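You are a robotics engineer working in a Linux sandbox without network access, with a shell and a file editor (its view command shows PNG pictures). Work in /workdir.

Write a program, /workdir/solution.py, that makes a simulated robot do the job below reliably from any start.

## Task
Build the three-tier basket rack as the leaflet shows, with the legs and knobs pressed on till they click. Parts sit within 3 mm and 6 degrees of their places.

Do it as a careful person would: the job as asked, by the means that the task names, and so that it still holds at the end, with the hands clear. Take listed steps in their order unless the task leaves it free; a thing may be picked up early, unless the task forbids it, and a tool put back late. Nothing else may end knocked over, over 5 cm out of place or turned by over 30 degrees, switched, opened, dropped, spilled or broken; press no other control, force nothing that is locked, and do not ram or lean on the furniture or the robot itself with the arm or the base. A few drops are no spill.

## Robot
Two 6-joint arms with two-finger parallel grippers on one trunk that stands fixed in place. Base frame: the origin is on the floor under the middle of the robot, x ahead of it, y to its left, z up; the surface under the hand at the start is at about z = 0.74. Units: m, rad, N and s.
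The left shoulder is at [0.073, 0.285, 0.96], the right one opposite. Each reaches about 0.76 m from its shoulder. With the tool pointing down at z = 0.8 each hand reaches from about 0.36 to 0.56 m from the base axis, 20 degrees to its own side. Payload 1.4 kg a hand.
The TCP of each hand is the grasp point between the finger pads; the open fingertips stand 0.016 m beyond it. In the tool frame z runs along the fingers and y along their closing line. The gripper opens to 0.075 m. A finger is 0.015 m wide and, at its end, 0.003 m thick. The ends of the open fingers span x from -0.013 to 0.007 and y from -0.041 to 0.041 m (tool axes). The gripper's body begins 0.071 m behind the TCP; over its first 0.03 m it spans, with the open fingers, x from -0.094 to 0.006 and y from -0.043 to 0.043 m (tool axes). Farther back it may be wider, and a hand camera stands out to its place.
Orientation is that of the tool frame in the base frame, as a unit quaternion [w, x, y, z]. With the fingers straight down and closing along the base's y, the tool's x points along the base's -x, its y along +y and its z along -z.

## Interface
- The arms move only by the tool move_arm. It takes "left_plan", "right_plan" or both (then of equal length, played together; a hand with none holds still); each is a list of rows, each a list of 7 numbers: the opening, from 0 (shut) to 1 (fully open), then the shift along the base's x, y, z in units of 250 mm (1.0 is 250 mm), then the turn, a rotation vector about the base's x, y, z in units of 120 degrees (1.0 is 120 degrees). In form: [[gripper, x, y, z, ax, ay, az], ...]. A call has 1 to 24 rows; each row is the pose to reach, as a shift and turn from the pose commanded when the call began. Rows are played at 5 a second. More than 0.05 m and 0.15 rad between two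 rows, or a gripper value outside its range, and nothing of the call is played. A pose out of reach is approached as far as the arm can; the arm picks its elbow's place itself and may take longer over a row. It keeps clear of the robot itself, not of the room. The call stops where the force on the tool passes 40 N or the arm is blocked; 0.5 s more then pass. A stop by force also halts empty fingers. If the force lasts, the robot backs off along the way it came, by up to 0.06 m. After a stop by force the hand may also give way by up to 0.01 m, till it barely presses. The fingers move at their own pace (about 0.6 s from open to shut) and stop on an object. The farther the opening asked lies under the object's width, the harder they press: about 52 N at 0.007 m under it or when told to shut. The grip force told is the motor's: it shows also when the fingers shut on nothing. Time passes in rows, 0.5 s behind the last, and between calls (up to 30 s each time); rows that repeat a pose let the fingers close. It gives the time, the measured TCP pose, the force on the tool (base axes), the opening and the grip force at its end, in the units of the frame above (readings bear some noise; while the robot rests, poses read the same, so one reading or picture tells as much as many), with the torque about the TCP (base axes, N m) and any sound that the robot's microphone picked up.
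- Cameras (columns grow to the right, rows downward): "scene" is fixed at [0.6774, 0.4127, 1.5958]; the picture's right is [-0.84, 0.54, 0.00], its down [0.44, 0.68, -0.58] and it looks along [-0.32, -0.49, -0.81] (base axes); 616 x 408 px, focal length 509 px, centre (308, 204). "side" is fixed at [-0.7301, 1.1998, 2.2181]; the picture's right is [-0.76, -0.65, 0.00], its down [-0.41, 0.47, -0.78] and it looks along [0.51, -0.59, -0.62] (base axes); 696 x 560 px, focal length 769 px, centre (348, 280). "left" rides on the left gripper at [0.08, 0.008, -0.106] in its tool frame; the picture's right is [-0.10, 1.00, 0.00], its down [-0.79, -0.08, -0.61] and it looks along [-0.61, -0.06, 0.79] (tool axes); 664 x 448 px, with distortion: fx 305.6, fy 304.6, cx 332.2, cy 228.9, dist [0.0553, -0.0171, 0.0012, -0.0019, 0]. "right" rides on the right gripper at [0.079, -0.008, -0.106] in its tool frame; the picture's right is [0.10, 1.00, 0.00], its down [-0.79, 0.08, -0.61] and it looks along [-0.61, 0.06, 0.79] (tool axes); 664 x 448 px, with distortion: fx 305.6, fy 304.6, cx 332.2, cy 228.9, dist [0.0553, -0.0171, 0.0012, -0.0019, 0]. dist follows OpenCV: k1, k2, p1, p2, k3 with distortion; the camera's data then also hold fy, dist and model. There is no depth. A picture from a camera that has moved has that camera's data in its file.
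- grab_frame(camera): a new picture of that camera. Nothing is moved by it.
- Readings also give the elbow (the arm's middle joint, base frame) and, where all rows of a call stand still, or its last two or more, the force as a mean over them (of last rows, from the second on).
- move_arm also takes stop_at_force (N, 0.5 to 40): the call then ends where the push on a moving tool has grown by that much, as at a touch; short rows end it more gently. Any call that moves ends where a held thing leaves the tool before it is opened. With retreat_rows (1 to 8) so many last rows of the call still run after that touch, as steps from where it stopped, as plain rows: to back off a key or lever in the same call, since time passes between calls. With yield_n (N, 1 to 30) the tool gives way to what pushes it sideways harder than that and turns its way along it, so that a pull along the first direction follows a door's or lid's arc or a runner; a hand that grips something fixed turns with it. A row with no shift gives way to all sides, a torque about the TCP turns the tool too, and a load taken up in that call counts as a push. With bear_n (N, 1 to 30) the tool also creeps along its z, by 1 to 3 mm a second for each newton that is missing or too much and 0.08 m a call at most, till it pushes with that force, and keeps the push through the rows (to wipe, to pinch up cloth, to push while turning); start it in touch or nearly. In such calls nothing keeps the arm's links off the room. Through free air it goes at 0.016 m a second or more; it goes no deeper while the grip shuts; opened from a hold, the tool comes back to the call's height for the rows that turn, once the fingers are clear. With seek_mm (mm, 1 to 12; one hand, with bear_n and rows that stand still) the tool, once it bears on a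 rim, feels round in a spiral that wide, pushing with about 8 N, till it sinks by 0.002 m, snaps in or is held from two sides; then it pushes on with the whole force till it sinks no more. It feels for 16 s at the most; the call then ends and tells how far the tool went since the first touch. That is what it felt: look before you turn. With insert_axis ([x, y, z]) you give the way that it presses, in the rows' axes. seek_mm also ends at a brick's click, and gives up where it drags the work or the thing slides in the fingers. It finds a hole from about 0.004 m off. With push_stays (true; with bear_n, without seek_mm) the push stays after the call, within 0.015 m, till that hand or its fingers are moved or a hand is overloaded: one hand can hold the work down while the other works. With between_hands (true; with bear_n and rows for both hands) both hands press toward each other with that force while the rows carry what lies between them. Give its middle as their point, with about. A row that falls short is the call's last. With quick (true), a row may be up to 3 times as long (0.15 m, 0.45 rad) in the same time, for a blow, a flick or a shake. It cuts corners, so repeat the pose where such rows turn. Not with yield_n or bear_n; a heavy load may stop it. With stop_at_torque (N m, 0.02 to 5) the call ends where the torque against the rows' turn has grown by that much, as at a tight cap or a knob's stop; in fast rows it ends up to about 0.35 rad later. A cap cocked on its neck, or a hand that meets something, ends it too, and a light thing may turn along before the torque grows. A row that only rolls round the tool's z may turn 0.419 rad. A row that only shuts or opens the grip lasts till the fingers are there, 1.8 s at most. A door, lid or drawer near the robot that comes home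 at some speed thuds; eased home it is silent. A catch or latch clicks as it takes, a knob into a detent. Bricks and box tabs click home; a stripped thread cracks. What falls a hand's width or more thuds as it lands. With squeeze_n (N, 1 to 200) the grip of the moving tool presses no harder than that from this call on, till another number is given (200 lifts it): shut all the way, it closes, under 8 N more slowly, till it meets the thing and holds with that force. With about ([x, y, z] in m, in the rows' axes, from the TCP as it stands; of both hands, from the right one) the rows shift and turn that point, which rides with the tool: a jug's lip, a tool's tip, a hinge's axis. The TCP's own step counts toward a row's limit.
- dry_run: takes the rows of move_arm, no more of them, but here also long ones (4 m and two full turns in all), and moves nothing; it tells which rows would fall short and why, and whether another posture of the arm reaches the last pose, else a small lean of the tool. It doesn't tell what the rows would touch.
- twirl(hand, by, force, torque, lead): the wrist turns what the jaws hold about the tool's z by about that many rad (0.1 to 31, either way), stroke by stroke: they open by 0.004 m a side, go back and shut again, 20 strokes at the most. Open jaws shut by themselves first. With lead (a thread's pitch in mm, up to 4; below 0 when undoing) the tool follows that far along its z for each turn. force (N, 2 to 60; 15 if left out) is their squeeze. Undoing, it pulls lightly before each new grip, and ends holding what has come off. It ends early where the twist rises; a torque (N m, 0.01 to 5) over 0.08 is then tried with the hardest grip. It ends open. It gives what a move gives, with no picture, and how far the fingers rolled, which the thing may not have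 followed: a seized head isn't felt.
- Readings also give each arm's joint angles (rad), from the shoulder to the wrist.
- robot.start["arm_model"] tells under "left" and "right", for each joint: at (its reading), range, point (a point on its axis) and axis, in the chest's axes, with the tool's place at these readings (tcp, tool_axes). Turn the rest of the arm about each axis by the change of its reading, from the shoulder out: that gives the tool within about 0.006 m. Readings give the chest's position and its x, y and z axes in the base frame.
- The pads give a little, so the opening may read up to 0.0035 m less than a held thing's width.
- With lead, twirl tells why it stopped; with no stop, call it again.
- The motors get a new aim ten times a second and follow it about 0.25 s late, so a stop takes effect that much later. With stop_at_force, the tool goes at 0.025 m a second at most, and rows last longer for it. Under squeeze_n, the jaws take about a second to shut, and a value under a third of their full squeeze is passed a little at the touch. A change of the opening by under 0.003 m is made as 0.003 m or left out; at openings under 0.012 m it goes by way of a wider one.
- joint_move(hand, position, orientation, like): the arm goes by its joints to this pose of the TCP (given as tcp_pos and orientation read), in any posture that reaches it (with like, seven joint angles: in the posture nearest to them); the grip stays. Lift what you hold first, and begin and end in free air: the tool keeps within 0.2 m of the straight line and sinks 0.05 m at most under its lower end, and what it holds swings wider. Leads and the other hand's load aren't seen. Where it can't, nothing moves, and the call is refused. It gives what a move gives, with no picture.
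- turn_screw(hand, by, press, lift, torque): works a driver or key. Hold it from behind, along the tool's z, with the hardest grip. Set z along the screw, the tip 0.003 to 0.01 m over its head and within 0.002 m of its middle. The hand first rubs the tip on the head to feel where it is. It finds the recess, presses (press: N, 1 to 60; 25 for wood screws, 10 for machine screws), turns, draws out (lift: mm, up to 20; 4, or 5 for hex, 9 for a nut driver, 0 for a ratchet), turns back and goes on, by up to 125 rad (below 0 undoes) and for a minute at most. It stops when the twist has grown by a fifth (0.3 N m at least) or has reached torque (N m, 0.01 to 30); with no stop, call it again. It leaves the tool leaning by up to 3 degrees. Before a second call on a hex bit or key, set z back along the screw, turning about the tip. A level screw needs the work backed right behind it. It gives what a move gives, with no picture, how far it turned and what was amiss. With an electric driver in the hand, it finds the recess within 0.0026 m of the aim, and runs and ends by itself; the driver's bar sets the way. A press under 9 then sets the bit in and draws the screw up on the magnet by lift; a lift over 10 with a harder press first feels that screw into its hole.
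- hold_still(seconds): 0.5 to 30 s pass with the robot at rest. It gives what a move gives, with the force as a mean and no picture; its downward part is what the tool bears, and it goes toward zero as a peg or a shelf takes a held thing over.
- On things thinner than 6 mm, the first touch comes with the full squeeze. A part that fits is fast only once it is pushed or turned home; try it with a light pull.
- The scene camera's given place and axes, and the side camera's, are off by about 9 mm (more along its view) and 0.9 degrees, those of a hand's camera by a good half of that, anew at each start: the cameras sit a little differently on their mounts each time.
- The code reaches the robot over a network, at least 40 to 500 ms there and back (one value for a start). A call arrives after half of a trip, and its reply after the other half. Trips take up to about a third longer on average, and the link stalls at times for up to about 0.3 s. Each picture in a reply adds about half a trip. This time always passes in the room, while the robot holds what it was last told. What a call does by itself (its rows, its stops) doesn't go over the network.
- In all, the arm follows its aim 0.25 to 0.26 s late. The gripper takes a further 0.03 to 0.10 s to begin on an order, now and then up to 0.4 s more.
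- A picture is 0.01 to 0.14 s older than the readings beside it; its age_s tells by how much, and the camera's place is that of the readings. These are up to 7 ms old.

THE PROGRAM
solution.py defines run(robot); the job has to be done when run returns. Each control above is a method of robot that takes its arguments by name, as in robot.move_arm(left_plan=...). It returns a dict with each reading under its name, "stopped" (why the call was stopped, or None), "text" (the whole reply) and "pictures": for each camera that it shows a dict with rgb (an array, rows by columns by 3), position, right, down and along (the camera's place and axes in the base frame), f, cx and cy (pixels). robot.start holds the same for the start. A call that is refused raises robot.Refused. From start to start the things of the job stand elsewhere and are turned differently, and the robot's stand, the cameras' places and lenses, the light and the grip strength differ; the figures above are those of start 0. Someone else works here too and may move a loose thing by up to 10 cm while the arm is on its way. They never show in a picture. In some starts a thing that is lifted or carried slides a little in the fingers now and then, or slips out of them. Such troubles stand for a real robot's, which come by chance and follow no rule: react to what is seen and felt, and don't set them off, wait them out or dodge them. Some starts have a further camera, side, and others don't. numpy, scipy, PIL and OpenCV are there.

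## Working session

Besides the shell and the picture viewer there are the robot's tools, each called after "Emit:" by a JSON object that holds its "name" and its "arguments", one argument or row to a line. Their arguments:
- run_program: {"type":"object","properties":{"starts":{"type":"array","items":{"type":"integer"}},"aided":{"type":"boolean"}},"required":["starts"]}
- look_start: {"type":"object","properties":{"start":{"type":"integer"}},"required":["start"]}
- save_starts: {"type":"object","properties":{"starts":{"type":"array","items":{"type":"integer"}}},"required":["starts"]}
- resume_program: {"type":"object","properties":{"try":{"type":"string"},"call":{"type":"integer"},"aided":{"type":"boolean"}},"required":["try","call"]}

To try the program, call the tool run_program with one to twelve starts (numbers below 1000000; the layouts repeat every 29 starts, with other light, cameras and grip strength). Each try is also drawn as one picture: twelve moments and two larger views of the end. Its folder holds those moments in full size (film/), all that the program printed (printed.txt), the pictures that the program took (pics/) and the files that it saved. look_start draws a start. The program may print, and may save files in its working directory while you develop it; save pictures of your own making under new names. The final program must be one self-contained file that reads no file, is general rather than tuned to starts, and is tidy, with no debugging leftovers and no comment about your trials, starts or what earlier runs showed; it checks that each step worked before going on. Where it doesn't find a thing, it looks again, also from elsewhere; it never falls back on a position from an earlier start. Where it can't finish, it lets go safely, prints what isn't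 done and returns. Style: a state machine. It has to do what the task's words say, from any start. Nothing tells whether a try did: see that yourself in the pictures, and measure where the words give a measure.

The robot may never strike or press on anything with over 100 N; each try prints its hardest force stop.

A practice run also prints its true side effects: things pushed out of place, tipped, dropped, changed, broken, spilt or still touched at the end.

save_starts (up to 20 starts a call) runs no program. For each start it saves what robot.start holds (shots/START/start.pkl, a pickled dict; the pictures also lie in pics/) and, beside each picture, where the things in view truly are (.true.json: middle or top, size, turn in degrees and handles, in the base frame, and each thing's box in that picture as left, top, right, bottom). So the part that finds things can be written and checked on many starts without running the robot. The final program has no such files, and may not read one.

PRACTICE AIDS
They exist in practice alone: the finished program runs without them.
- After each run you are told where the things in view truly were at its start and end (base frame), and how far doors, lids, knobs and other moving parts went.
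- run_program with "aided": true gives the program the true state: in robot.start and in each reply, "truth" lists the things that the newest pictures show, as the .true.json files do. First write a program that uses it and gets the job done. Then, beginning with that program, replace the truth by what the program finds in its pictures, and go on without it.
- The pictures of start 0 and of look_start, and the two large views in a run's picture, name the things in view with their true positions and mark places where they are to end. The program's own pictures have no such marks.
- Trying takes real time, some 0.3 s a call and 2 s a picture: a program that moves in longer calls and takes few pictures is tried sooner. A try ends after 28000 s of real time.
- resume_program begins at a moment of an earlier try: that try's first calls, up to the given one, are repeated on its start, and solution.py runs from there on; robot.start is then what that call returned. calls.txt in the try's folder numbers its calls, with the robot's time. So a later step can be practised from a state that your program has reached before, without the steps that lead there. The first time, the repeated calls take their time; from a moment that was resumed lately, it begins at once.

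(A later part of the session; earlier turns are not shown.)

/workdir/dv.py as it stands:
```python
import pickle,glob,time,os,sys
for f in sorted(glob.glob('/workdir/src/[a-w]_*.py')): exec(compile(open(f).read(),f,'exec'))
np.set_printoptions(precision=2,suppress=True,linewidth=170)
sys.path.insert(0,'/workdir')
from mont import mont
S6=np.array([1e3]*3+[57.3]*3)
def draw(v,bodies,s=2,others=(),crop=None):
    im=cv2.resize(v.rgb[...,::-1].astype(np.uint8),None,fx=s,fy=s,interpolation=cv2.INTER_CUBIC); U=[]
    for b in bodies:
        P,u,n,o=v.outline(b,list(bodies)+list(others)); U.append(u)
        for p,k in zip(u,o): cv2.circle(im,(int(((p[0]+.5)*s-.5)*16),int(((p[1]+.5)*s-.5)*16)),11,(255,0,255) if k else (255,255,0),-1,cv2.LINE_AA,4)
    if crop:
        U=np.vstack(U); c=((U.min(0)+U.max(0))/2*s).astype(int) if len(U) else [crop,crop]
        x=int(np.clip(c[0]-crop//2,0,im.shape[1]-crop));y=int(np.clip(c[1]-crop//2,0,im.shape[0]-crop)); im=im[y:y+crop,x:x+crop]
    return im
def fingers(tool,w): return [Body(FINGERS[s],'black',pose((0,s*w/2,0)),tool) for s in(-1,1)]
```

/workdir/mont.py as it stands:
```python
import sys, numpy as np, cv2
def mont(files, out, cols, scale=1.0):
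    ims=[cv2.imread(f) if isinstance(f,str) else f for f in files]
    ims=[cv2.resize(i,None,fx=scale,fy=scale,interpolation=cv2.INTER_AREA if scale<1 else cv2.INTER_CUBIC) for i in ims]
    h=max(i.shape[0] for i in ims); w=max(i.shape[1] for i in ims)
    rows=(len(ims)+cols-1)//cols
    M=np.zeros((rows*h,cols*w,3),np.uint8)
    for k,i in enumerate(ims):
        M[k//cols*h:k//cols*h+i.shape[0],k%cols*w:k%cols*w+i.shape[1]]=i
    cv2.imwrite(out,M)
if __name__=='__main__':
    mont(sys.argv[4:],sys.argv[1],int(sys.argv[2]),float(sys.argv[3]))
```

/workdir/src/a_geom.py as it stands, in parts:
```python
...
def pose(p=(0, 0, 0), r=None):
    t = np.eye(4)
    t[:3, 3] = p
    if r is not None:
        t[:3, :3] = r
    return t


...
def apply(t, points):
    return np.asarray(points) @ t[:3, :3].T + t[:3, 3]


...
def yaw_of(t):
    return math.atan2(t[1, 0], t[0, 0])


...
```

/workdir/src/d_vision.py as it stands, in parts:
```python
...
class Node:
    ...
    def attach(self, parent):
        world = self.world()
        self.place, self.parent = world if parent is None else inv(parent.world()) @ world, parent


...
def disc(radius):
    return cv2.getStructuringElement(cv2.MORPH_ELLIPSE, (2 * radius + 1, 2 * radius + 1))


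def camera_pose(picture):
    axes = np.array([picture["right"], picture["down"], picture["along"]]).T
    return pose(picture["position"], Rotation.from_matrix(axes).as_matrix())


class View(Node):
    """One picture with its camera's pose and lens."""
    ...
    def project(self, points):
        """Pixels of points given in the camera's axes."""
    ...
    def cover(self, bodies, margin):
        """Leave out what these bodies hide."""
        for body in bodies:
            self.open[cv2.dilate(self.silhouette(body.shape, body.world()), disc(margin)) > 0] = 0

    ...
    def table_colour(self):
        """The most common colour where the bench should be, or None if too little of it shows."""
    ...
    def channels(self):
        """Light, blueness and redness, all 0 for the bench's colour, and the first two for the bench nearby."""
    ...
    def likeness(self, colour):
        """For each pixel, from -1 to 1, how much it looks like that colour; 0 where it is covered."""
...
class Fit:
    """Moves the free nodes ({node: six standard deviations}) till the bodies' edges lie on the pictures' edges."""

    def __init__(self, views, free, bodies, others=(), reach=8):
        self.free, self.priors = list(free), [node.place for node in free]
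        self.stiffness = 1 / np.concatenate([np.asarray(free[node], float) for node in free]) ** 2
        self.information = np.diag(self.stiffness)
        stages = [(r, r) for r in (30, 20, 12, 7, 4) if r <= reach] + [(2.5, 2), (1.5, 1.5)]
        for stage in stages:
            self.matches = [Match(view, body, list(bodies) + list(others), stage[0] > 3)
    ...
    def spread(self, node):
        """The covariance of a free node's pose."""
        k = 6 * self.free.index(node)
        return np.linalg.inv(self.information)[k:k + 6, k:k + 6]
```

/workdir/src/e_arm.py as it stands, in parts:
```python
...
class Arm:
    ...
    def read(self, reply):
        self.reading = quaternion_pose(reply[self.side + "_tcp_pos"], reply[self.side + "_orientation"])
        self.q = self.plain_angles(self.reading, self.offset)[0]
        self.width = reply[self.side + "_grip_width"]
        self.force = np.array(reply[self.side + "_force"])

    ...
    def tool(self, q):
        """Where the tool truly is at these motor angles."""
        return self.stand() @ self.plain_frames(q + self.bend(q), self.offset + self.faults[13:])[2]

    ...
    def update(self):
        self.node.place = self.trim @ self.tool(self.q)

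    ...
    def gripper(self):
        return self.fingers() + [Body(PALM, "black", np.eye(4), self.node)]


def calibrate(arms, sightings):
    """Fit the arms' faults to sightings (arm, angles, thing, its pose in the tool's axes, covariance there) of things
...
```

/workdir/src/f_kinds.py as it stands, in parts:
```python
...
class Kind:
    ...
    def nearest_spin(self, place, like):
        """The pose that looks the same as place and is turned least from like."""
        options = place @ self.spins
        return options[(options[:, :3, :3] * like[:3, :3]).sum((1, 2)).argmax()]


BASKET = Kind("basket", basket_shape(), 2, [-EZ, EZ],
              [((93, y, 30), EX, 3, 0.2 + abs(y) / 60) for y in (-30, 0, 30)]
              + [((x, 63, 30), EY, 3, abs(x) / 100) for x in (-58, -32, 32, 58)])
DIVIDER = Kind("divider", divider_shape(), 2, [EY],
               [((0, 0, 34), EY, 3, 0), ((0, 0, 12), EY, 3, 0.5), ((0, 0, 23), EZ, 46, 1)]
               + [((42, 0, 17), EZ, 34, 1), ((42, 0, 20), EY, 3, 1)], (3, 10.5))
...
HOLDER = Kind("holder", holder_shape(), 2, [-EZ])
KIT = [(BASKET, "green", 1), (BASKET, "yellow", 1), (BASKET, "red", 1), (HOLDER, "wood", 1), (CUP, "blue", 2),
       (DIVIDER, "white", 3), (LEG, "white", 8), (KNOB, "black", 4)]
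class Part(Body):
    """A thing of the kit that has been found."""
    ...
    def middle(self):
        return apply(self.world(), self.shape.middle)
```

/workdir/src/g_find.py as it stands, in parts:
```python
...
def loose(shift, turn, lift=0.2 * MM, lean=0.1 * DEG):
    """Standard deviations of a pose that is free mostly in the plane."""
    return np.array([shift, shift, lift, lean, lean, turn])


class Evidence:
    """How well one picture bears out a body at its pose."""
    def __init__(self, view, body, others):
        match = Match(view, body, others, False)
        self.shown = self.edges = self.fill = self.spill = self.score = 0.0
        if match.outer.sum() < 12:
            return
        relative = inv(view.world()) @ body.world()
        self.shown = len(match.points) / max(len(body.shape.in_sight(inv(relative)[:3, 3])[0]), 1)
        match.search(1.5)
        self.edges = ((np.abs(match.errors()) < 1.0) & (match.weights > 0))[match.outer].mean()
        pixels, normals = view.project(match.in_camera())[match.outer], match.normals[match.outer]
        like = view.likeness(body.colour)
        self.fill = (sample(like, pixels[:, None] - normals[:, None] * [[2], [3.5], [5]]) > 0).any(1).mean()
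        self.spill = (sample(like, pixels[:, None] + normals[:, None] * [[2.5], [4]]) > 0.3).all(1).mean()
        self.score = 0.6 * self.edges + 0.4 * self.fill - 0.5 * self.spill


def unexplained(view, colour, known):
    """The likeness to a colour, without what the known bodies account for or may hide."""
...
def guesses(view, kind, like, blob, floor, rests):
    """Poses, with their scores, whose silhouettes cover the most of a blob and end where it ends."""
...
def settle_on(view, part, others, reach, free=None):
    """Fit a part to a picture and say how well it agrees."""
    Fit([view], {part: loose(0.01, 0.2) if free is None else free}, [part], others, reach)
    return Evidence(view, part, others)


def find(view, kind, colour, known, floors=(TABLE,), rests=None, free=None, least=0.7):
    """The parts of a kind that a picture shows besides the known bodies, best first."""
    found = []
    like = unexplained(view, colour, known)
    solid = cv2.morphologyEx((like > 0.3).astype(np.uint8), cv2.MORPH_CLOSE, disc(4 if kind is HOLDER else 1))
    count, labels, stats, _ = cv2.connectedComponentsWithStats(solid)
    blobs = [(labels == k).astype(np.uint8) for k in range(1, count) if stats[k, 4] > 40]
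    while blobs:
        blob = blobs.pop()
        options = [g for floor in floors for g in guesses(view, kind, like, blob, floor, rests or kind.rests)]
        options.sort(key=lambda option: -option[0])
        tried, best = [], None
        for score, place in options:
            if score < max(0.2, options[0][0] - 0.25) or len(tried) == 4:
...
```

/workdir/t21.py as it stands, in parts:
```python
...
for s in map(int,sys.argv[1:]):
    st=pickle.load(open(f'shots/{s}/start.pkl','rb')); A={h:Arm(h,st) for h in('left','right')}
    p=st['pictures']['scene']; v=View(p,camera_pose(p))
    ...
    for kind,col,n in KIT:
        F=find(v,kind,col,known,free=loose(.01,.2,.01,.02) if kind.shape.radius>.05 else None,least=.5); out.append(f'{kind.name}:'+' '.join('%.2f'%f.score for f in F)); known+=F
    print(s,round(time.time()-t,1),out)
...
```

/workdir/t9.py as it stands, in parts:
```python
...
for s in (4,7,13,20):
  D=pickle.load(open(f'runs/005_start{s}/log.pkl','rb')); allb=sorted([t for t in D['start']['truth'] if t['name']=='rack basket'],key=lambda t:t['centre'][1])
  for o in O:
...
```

View /workdir/tmp/m.png

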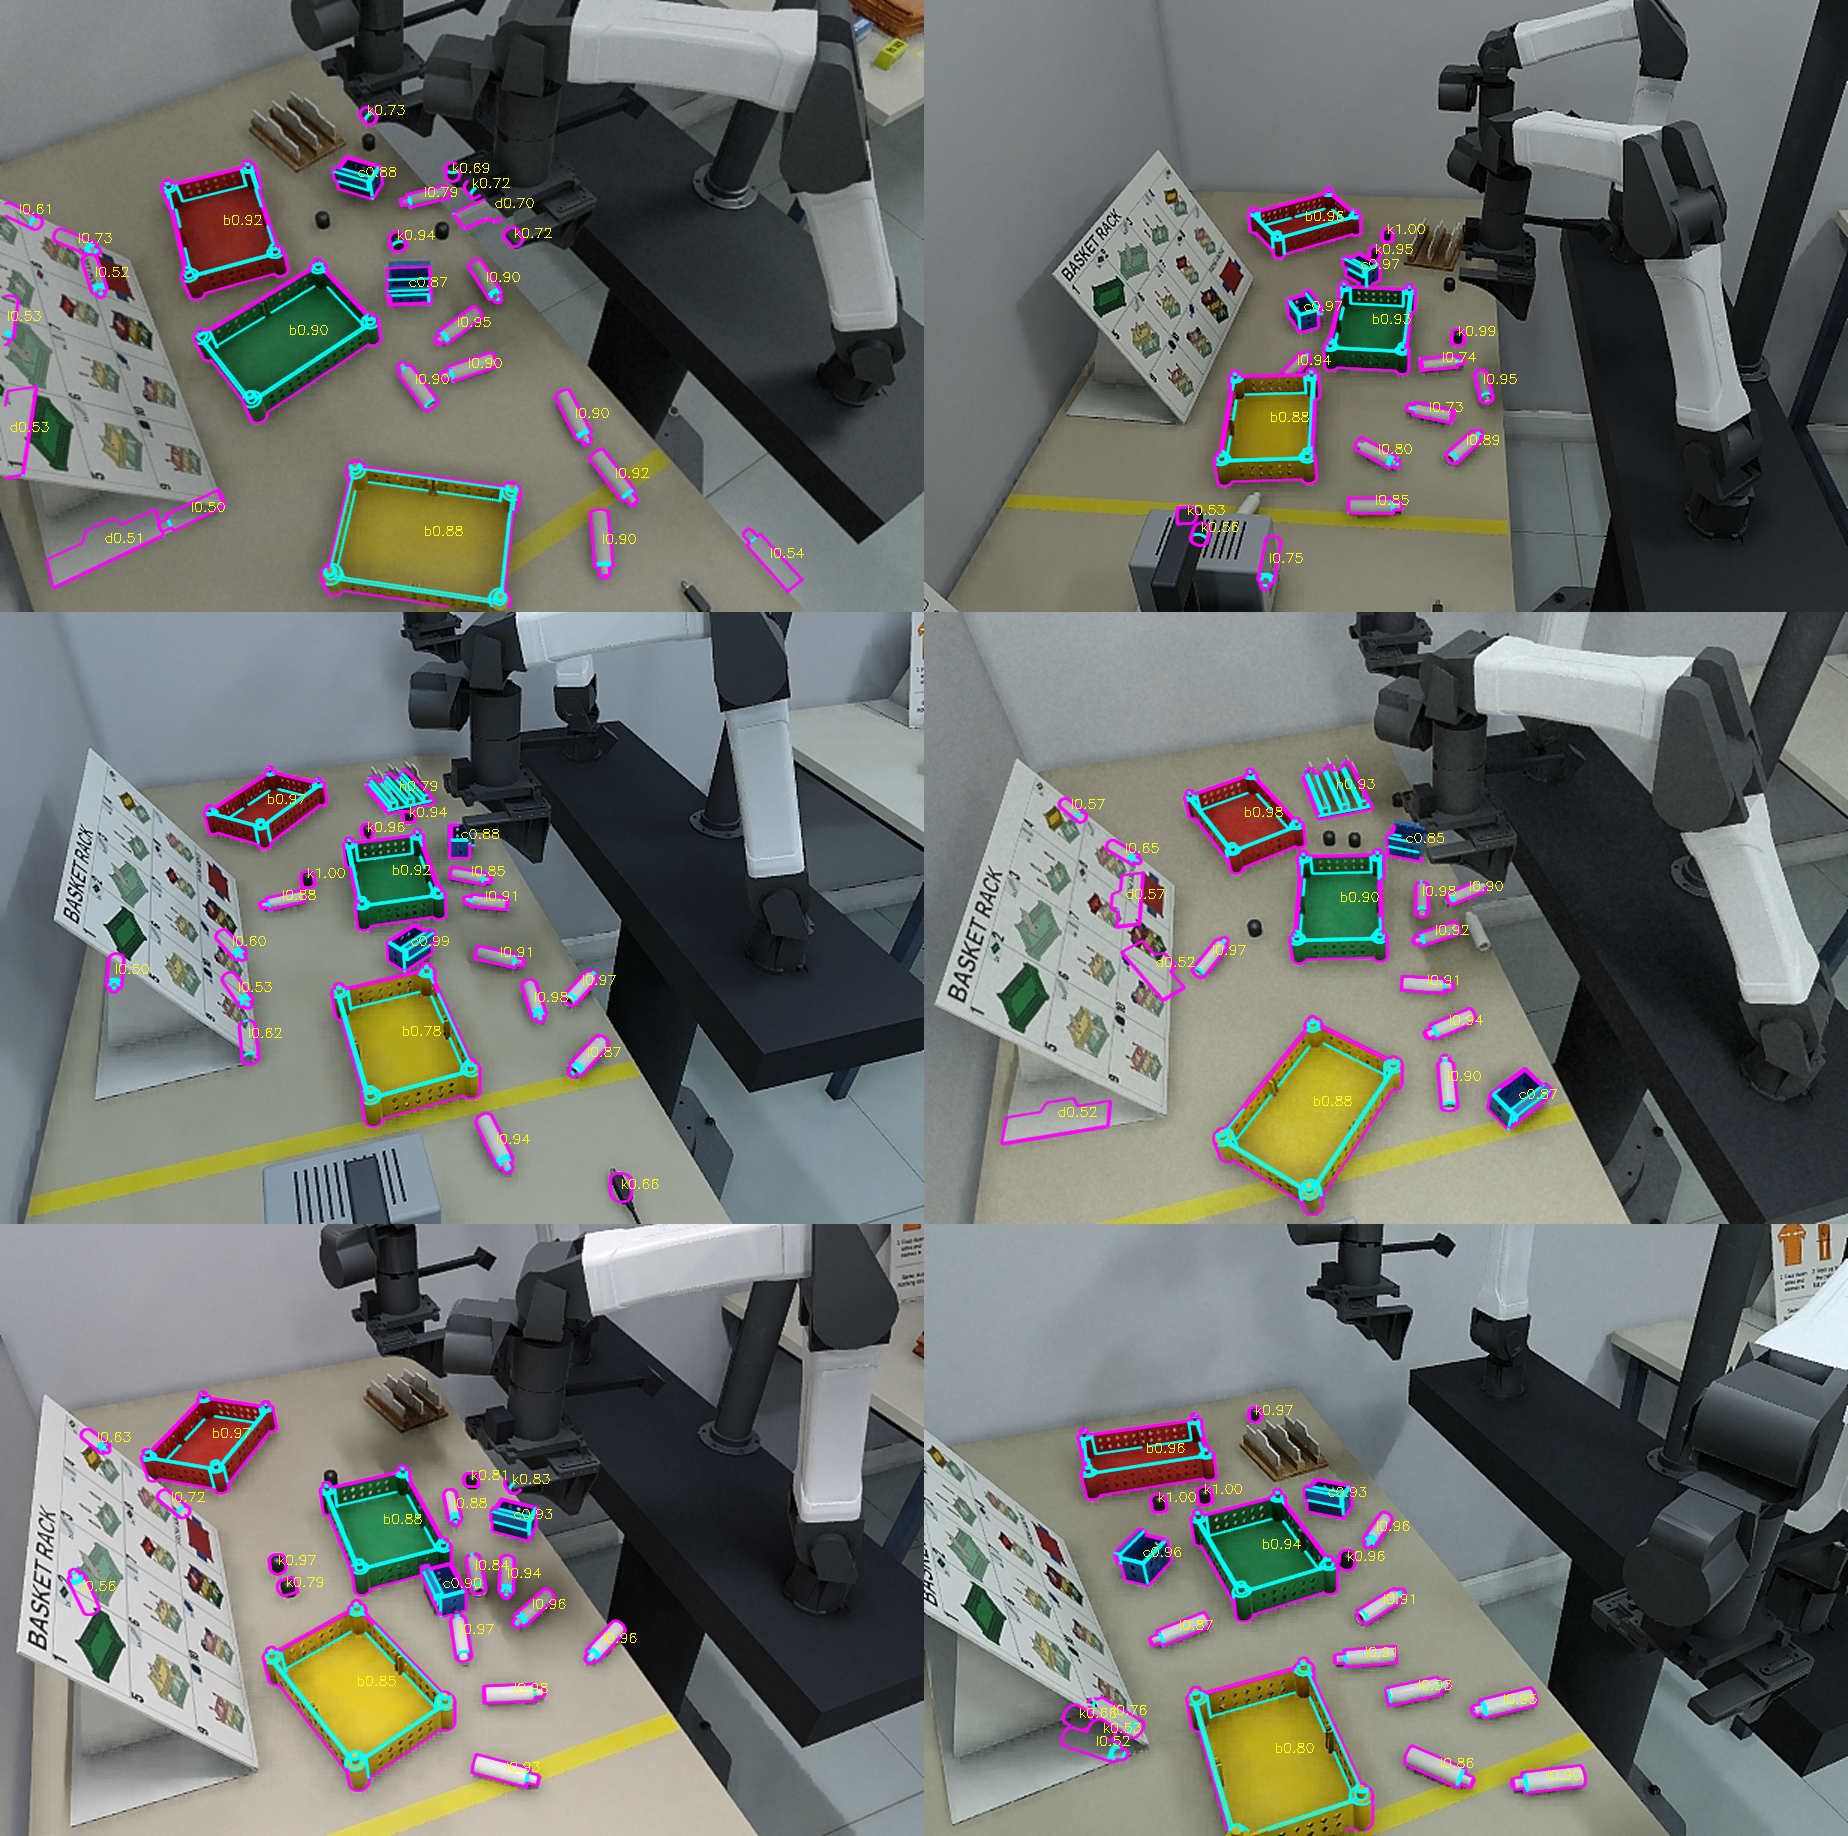

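```bash
cd /workdir && python3 - <<'E'
s=open('src/f_kinds.py').read()
s=s.replace('''        self.score = 0.0

''','''        self.score = 0.0
        self.contents = [Part(DIVIDER, "white", pose((0, y * MM, 8 * MM)), self) for y in (-36, 0, 36) if kind is HOLDER]

''')
open('src/f_kinds.py','w').write(s)
s=open('src/g_find.py').read()
s=s.replace('''    Fit([view], {part: loose(0.01, 0.2) if free is None else free}, [part], others, reach)
    return Evidence(view, part, others)''','''    Fit([view], {part: loose(0.01, 0.2) if free is None else free}, [part] + part.contents, others, reach)
    return Evidence(view, part, others + part.contents)''')
s=s.replace('''    solid = cv2.morphologyEx((like > 0.3).astype(np.uint8), cv2.MORPH_CLOSE, disc(4 if kind is HOLDER else 1))
''','''    if kind is HOLDER:
        like = np.maximum(like, cv2.morphologyEx(np.minimum(like, 1), cv2.MORPH_CLOSE, disc(14)))
    solid = cv2.morphologyEx((like > 0.3).astype(np.uint8), cv2.MORPH_CLOSE, disc(1))
''')
open('src/g_find.py','w').write(s)
E
cat > t22.py <<'E'
exec(open('dv.py').read())
s=int(sys.argv[1])
L=pickle.load(open(f'runs/005_start{s}/log.pkl','rb')); L=L['log'] if isinstance(L,dict) else L
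L=[x for x in L if x['cam'] in('left','right')]
st=pickle.load(open(f'shots/{s}/start.pkl','rb')); A={h:Arm(h,st) for h in('left','right')}
for h,a in A.items():
    p=st['pictures'][h]; v=View(p,inv(a.reading)@camera_pose(p),a.node)
    Fit([v],{v:[.0045]*3+[.006]*3},a.fingers(),reach=30); a.mount=v.place
def view(x):
    a=A[x['cam']]; a.read(x['read']); a.update()
    v=View(x['pic'],a.mount,a.node); v.cover(a.gripper(),3); v.attach(None); v.q=a.q.copy(); v.arm=a
    t=v.table_colour()
    if t is not None: a.table=t.astype(np.float32)
    if a.table is not None: v.table=a.table
    return v
rng=np.random.default_rng(0); S=[]; t=time.time()
for h in A:
    X=[x for x in L if x['cam']==h][-20:]
    for i in rng.permutation(len(X))[:5]:
        v=view(X[i]); a=v.arm
        for kind,col,n in KIT[:3]:
            for b in find(v,kind,col,[],free=loose(.02,.2,.012,.05))[:1]:
                f=Fit([v],{b:loose(.02,.2,.02,.1)},[b],[],3); T=a.tool(v.q); G=np.kron(np.eye(2),T[:3,:3].T)
                print(h,i,col,round(b.score,2),gap(b.place,np.eye(4))*S6,np.sqrt(np.diag(f.spread(b)))*S6)
                S.append((a,v.q,col,inv(T)@b.place,G@f.spread(b)@G.T))
P=calibrate(list(A.values()),S); print(time.time()-t)
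for a in A.values(): print(a.faults*1e3)
for a,q,c,seen,C in S: print(a.side,c,gap(a.tool(q)@seen,BASKET.nearest_spin(P[c],a.tool(q)@seen))*S6)
ims=[]
for i in rng.permutation(len(L))[:12]:
    v=view(L[i]); known=[];t=time.time();out=[]
    for kind,col,n in KIT:
        F=find(v,kind,col,known,least=.5); known+=F+[c for f in F for c in f.contents]
        if F: out.append(f'{kind.name}:'+' '.join('%.2f'%f.score for f in F))
    print(i,round(time.time()-t,1),out)
    im=draw(v,known,1)
    for k in known: cv2.putText(im,'%s%.2f'%(k.kind.name[0],k.score),tuple(int(u) for u in v.project(apply(inv(v.place),k.middle()))),0,.5,(0,255,255),1)
    ims.append(im)
mont(ims,'tmp/m.png',3,1)
E
python3 t22.py 7
```

```text
left 4 yellow 0.89 [631.29 246.81 734.84   1.85  -0.91 161.59] [0.22 0.11 0.3  0.11 0.13 0.05]
left 19 green 0.78 [489.65 -77.13 733.21   1.49   0.5   86.83] [0.87 0.89 0.66 0.15 0.17 0.1 ]
left 6 green 0.84 [498.86 -71.57 739.59   1.67  -0.76  86.93] [0.28 0.09 0.11 0.07 0.07 0.1 ]
left 6 yellow 0.91 [645.55 250.48 746.13   1.5   -2.39 161.75] [1.26 0.82 0.37 0.15 0.12 0.21]
left 2 yellow 0.74 [635.67 252.48 743.24   1.98  -1.81 161.59] [0.31 0.22 0.3  0.11 0.11 0.08]
left 13 green 0.73 [ 496.89  -77.85  784.81 -123.75  130.27    0.88] [0.06 0.06 0.18 0.1  0.15 0.05]
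left 13 red 0.94 [ 574.29 -342.5   737.73    0.48   -0.4   111.46] [0.19 0.46 0.23 0.09 0.14 0.08]
right 11 green 0.81 [495.37 -76.78 730.76   0.8    1.64  87.67] [0.44 0.18 0.28 0.1  0.09 0.09]
right 11 yellow 0.85 [625.13 236.43 727.32   3.21   2.47 161.06] [4.54 3.72 1.58 0.28 0.25 0.52]
right 4 green 0.84 [496.67 -72.52 734.21   1.29   1.23  87.36] [0.16 0.59 0.22 0.08 0.12 0.07]
right 4 yellow 0.89 [639.43 250.23 730.91   3.86   0.52 162.07] [0.71 1.93 0.39 0.17 0.16 0.29]
right 4 red 0.89 [ 574.85 -337.93  731.98    1.64    1.02  111.62] [0.18 0.21 0.14 0.12 0.08 0.17]
right 7 yellow 0.84 [640.43 236.59 743.21  -0.45   1.85 161.95] [0.38 0.09 0.18 0.08 0.07 0.06]
right 6 yellow 0.83 [644.18 233.98 743.48  -0.38   1.91 161.62] [0.39 0.09 0.17 0.08 0.07 0.07]
4.002050399780273
[  3.67  17.46   0.09 -29.82   7.2  -19.97   9.72   5.58  -0.26   1.94   1.34   1.66 -17.4    0.37  -0.02  -0.77]
[ -3.6   15.92  -4.29 -33.38 -22.87   0.46  10.23   4.97   0.26  -1.94   1.1   -5.35 -13.91   0.39   0.32  -0.18]
left yellow [-0.33  0.16 -0.29  0.1  -0.02  0.01]
left green [ 0.34  0.5  -0.97 -0.02  0.21  0.05]
left green [ 0.59  0.    0.42 -0.12 -0.06 -0.1 ]
left yellow [ 1.24  0.87 -1.02  0.12  0.18  0.14]
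left yellow [ 0.3  -0.32  0.37  0.16 -0.17 -0.06]
left green [ -1.4   -2.53  44.38 179.86  -6.26   0.01]
left red [-1.29 -1.52  0.63 -0.17 -0.01 -0.11]
right green [-0.83  0.63 -0.05  0.02 -0.03  0.25]
right yellow [-14.77  -8.57   3.01  -0.84   0.88  -0.92]
right green [ 0.39  0.01 -0.38 -0.01 -0.2  -0.08]
right yellow [-0.46  0.43  0.34 -0.04  0.9   0.07]
right red [ 0.46  0.59  0.28 -0.02 -0.18 -0.1 ]
right yellow [-0.49  1.01  0.67  0.15 -0.12  0.09]
right yellow [ 2.93 -2.15  0.2   0.14  0.02 -0.29]
7 1.3 ['basket:0.88', 'basket:0.74', 'divider:0.64']
36 1.0 ['basket:0.84', 'leg:0.83']
20 0.9 ['basket:0.82', 'basket:0.92', 'cup:0.83', 'knob:0.53']
5 0.6 ['basket:0.92', 'knob:0.89']
54 1.4 ['basket:0.94', 'cup:0.95 0.80', 'leg:0.95 0.93 0.64', 'knob:0.97 0.77 0.75']
16 0.5 ['basket:0.82']
29 1.4 ['holder:0.88', 'cup:0.93 0.68', 'knob:0.79 0.62']
52 0.6 ['basket:0.90', 'divider:0.64']
40 2.4 ['basket:0.91', 'basket:0.88', 'cup:0.92 0.63', 'leg:0.97 0.97 0.90 0.89 0.86 0.79 0.69 0.56', 'knob:0.82 0.74']
60 2.3 ['basket:0.74', 'divider:0.54', 'leg:0.97 0.92 0.92 0.88 0.73 0.72 0.62 0.60', 'knob:0.81 0.58 0.52']
31 0.8 ['basket:0.78']
13 1.4 ['basket:0.83', 'basket:0.86', 'basket:0.87', 'cup:0.90 0.79', 'knob:0.85 0.77']
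```

View /workdir/tmp/m.png

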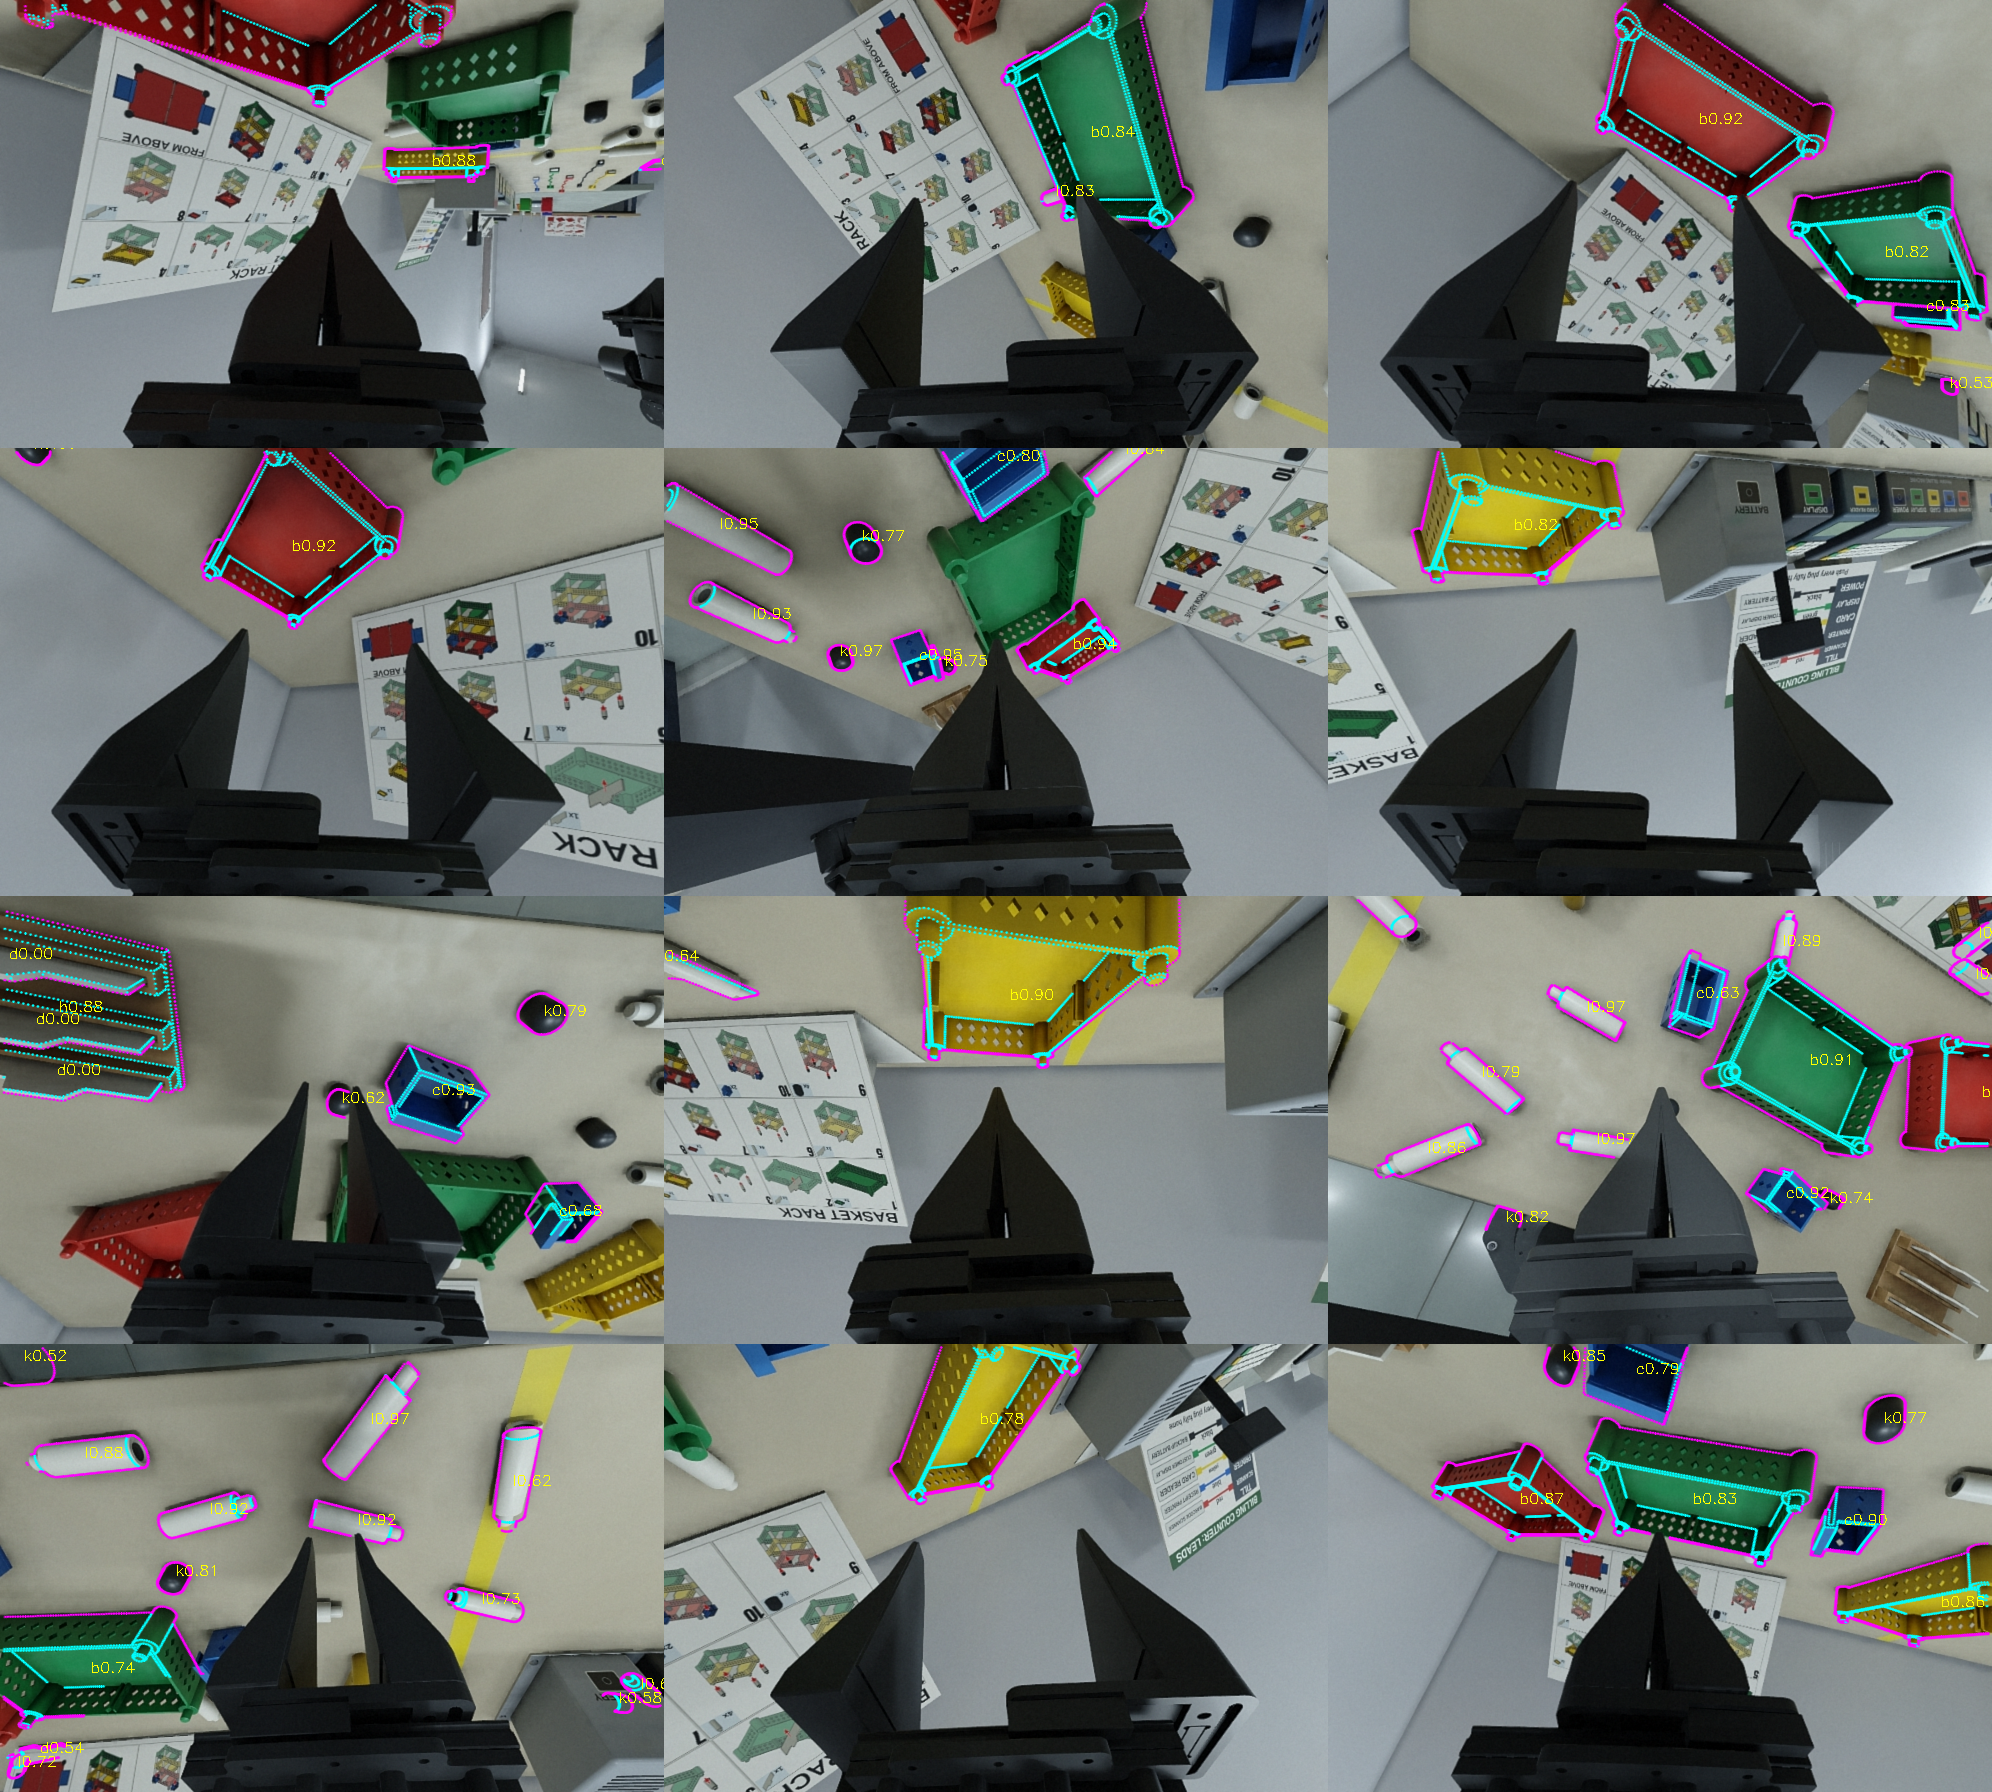

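```bash
cd /workdir && python3 - <<'E'
s=open('t22.py').read()
a=s.index("ims=[]")
open('cal5.py','w').write(s[:a].replace("print(h,i,col","0 and print(h,i,col").replace("for a,q,c,seen,C in S: print","for a,q,c,seen,C in []: print").replace("find(v,kind,col,[],free","find(v,kind,col,[],rests=kind.rests[:1],free"))
E
cat > t23.py <<'E'
exec(open('cal5.py').read())
ims=[]
for i,cols in((54,('green','black')),(29,('green','black')),(40,('wood','blue')),(60,('white','black'))):
    v=view(L[i]); ims.append(v.rgb[...,::-1].astype(np.uint8))
    for c in cols: ims.append(cv2.cvtColor((v.likeness(c)*127+128).astype(np.uint8),cv2.COLOR_GRAY2BGR))
mont(ims,'tmp/m.png',3,.8)
E
python3 t23.py 7
```

```text
3.3578455448150635
[  3.68  17.48   0.04 -29.78   7.18 -19.98   9.73   5.59  -0.27   1.94   1.33   1.65 -17.41   0.37  -0.02  -0.77]
[ -3.6   15.88  -4.3  -33.34 -22.88   0.47  10.23   4.96   0.27  -1.94   1.09  -5.36 -13.91   0.4    0.32  -0.18]
```

View /workdir/tmp/m.png

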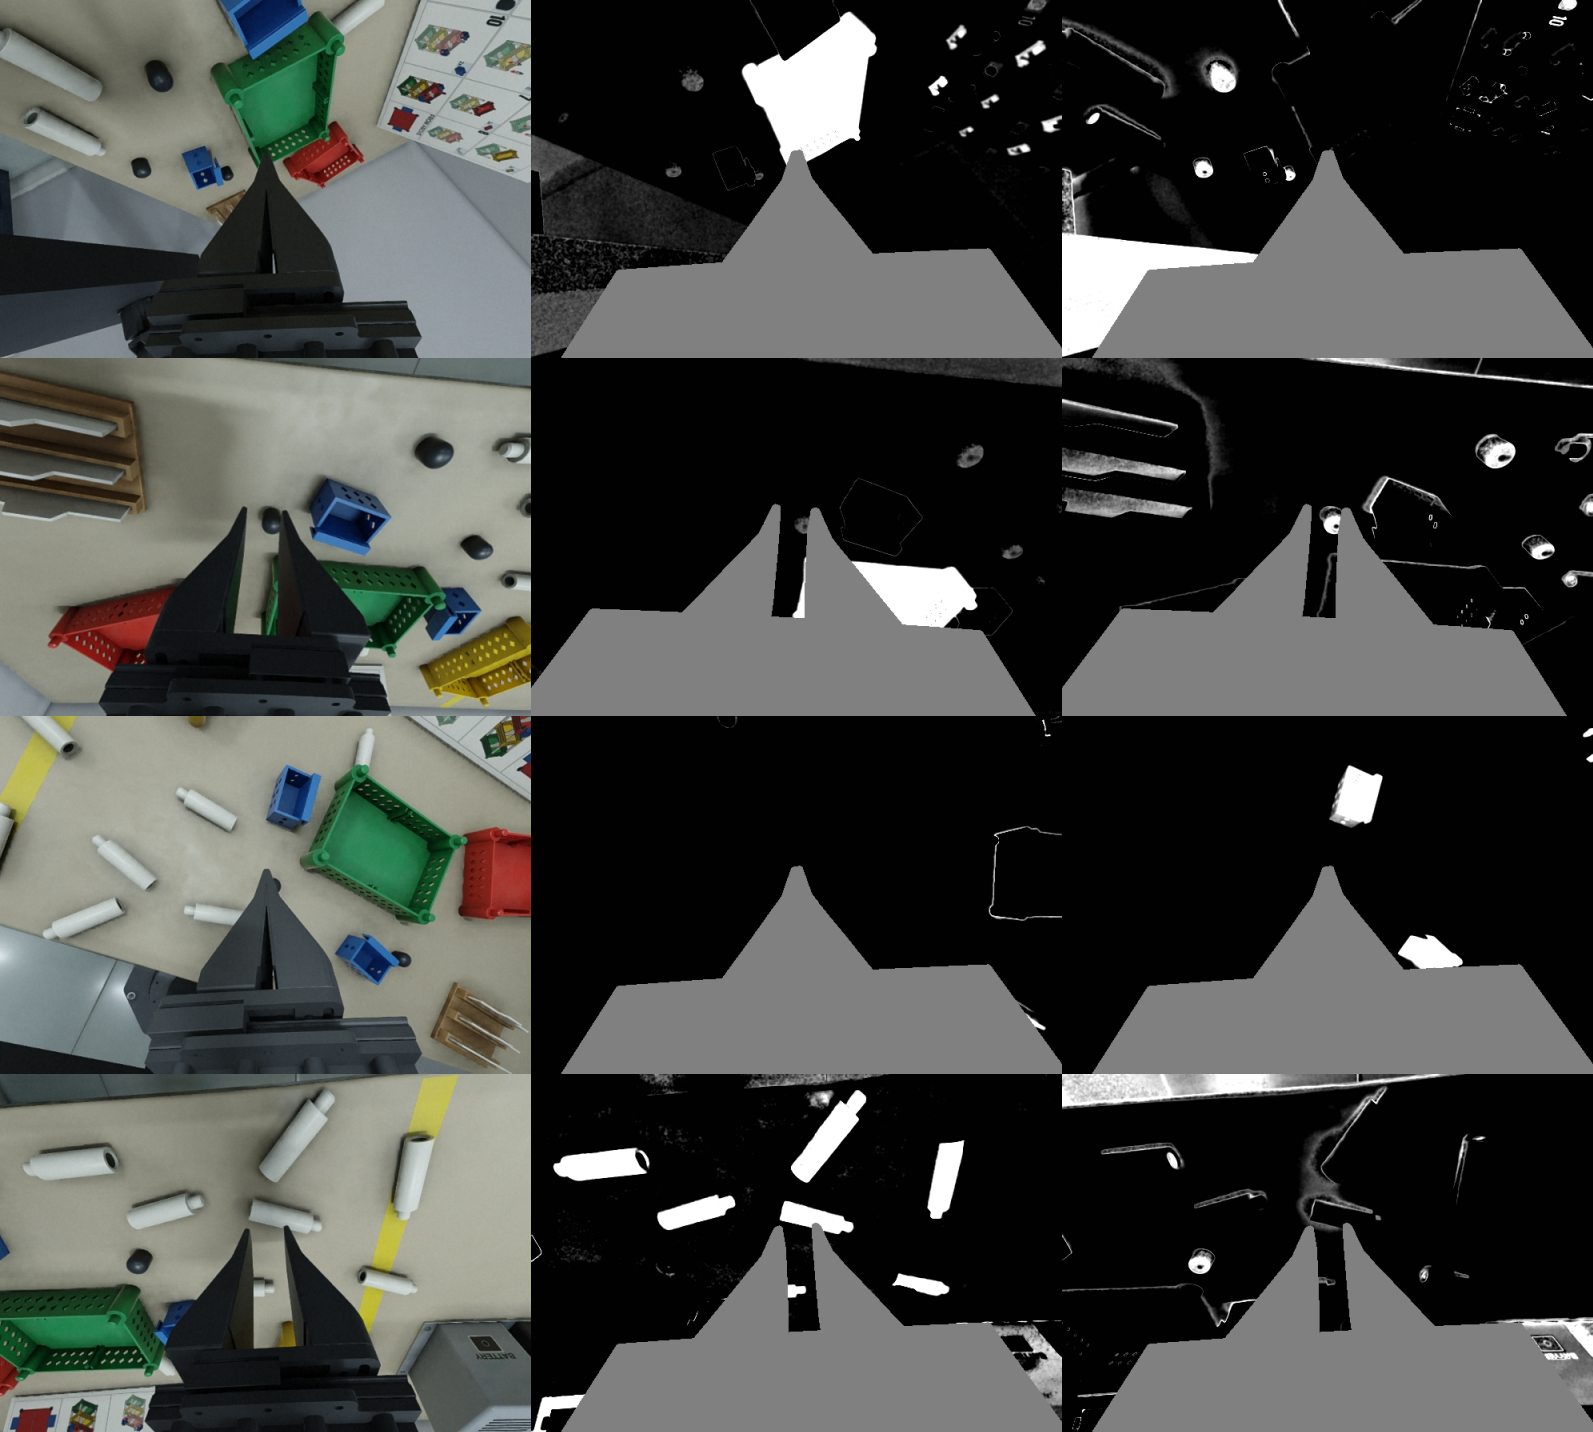

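```bash
cd /workdir && cat > t23.py <<'E'
exec(open('cal5.py').read())
v=view(L[54]); like=unexplained(v,'green',[]); blob=(like>.3).astype(np.uint8); n,lab,stt,_=cv2.connectedComponentsWithStats(blob); k=stt[1:,4].argmax()+1
G=sorted(guesses(v,BASKET,like,(lab==k).astype(np.uint8),TABLE,BASKET.rests),key=lambda g:-g[0])
print(P['green'][:3,3],yaw_of(P['green'])/DEG)
for sc,p in G[:6]:
    b=Part(BASKET,'green',p); e=settle_on(v,b,[],12); print(round(sc,2),p[:3,3]*1e3,yaw_of(p)/DEG,p[2,2],'->',b.place[:3,3]*1e3,vars(e))
ims=[]
for i,c in((54,(200,95)),(29,(540,115)),(60,(175,235)),(13,(557,75))):
    v=view(L[i]); ch=v.channels(); sl=np.s_[c[1]-40:c[1]+40,c[0]-40:c[0]+40]
    ims.append(v.rgb[sl][...,::-1].astype(np.uint8))
    ims+= [cv2.applyColorMap(np.clip(x,0,255).astype(np.uint8),cv2.COLORMAP_JET) for x in(-ch[0][sl]*100,ch[1][sl]*255+128,ch[2][sl]*255+128)]
    print(ch[0][sl][10:70:3,40]); print(ch[1][sl][10:70:3,40])
mont(ims,'tmp/m.png',8,2.5)
E
python3 t23.py 7
```

```text
3.2964091300964355
[  3.68  17.48   0.04 -29.78   7.18 -19.98   9.73   5.59  -0.27   1.94   1.33   1.65 -17.41   0.37  -0.02  -0.77]
[ -3.6   15.88  -4.3  -33.34 -22.88   0.47  10.23   4.96   0.27  -1.94   1.09  -5.36 -13.91   0.4    0.32  -0.18]
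[ 0.5  -0.08  0.74] 88.12288769554677
0.29 [ 470.57 -122.31  793.6 ] -96.0 -1.0 -> [ 480.73 -121.58  793.6 ] {'shown': 0.8992950654582075, 'edges': np.float64(0.20714285714285716), 'fill': np.float64(0.42142857142857143), 'spill': np.float64(0.26666666666666666), 'score': np.float64(0.15952380952380954)}
0.28 [501.72 -49.92 793.6 ] -84.0 -1.0 -> [500.09 -67.99 793.61] {'shown': 0.8998968008255934, 'edges': np.float64(0.31), 'fill': np.float64(0.77), 'spill': np.float64(0.0025), 'score': np.float64(0.4927500000000001)}
0.28 [ 474.57 -139.2   740.  ] 84.0 1.0 -> [ 469.77 -133.84  739.97] {'shown': 0.9128751210067764, 'edges': np.float64(0.24509803921568626), 'fill': np.float64(0.48284313725490197), 'spill': np.float64(0.34068627450980393), 'score': np.float64(0.1698529411764706)}
0.27 [506.02 -61.34 740.  ] 96.0 1.0 -> [500.43 -79.02 740.09] {'shown': 0.8756218905472637, 'edges': np.float64(0.8381201044386423), 'fill': np.float64(0.9503916449086162), 'spill': np.float64(0.0026109660574412533), 'score': np.float64(0.8817232375979113)}
0.23 [522.13 -82.7  740.  ] 108.00000000000001 1.0 -> [500.44 -79.03 740.08] {'shown': 0.8756218905472637, 'edges': np.float64(0.8328981723237598), 'fill': np.float64(0.9503916449086162), 'spill': np.float64(0.0026109660574412533), 'score': np.float64(0.8785900783289818)}
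0.22 [517.05 -69.91 793.6 ] -72.0 -1.0 -> [500.09 -68.02 793.6 ] {'shown': 0.8998968008255934, 'edges': np.float64(0.3075), 'fill': np.float64(0.7725), 'spill': np.float64(0.0025), 'score': np.float64(0.49225)}
[-0.34 -0.37 -0.48 -0.67 -1.6  -1.82 -1.81 -1.7  -1.6  -1.35 -1.03 -0.72 -0.58 -1.04 -1.24 -1.37 -1.25 -0.28 -0.21 -0.17]
[-0.02 -0.02 -0.03 -0.04 -0.13 -0.06  0.    0.07  0.1   0.17  0.23  0.25  0.23  0.26  0.27  0.23  0.18  0.03 -0.02 -0.01]
[ 0.1   0.09  0.04 -0.33 -0.76 -1.35 -1.54 -1.64 -1.61 -1.57 -1.59 -1.42 -1.28 -1.18 -1.1  -1.1  -1.14 -1.11 -0.    0.09]
[ 0.04  0.04  0.03  0.04  0.01 -0.06 -0.07 -0.05  0.01  0.06  0.11  0.19  0.21  0.25  0.26  0.26  0.25  0.17  0.05  0.03]
[ 0.01 -0.01 -0.04 -0.06 -0.24 -1.65 -1.71 -1.64 -1.55 -1.46 -1.05 -0.64 -0.45 -0.73 -0.97 -0.2  -0.   -0.02 -0.04 -0.07]
[-0.01 -0.01 -0.01 -0.01 -0.01 -0.07 -0.01 -0.02  0.03  0.1   0.2   0.23  0.22  0.23  0.23  0.05  0.   -0.01 -0.01 -0.02]
[ 0.02 -0.12 -0.89 -2.01 -1.73 -1.68 -1.64 -1.6  -1.56 -1.46 -1.29 -0.95 -0.69 -0.23 -0.09 -0.47 -0.77 -0.73  0.02  0.06]
[ 0.02  0.01 -0.01 -0.1  -0.05 -0.07 -0.03 -0.02  0.    0.09  0.16  0.24  0.23  0.18  0.17  0.21  0.25  0.18  0.04  0.01]
```

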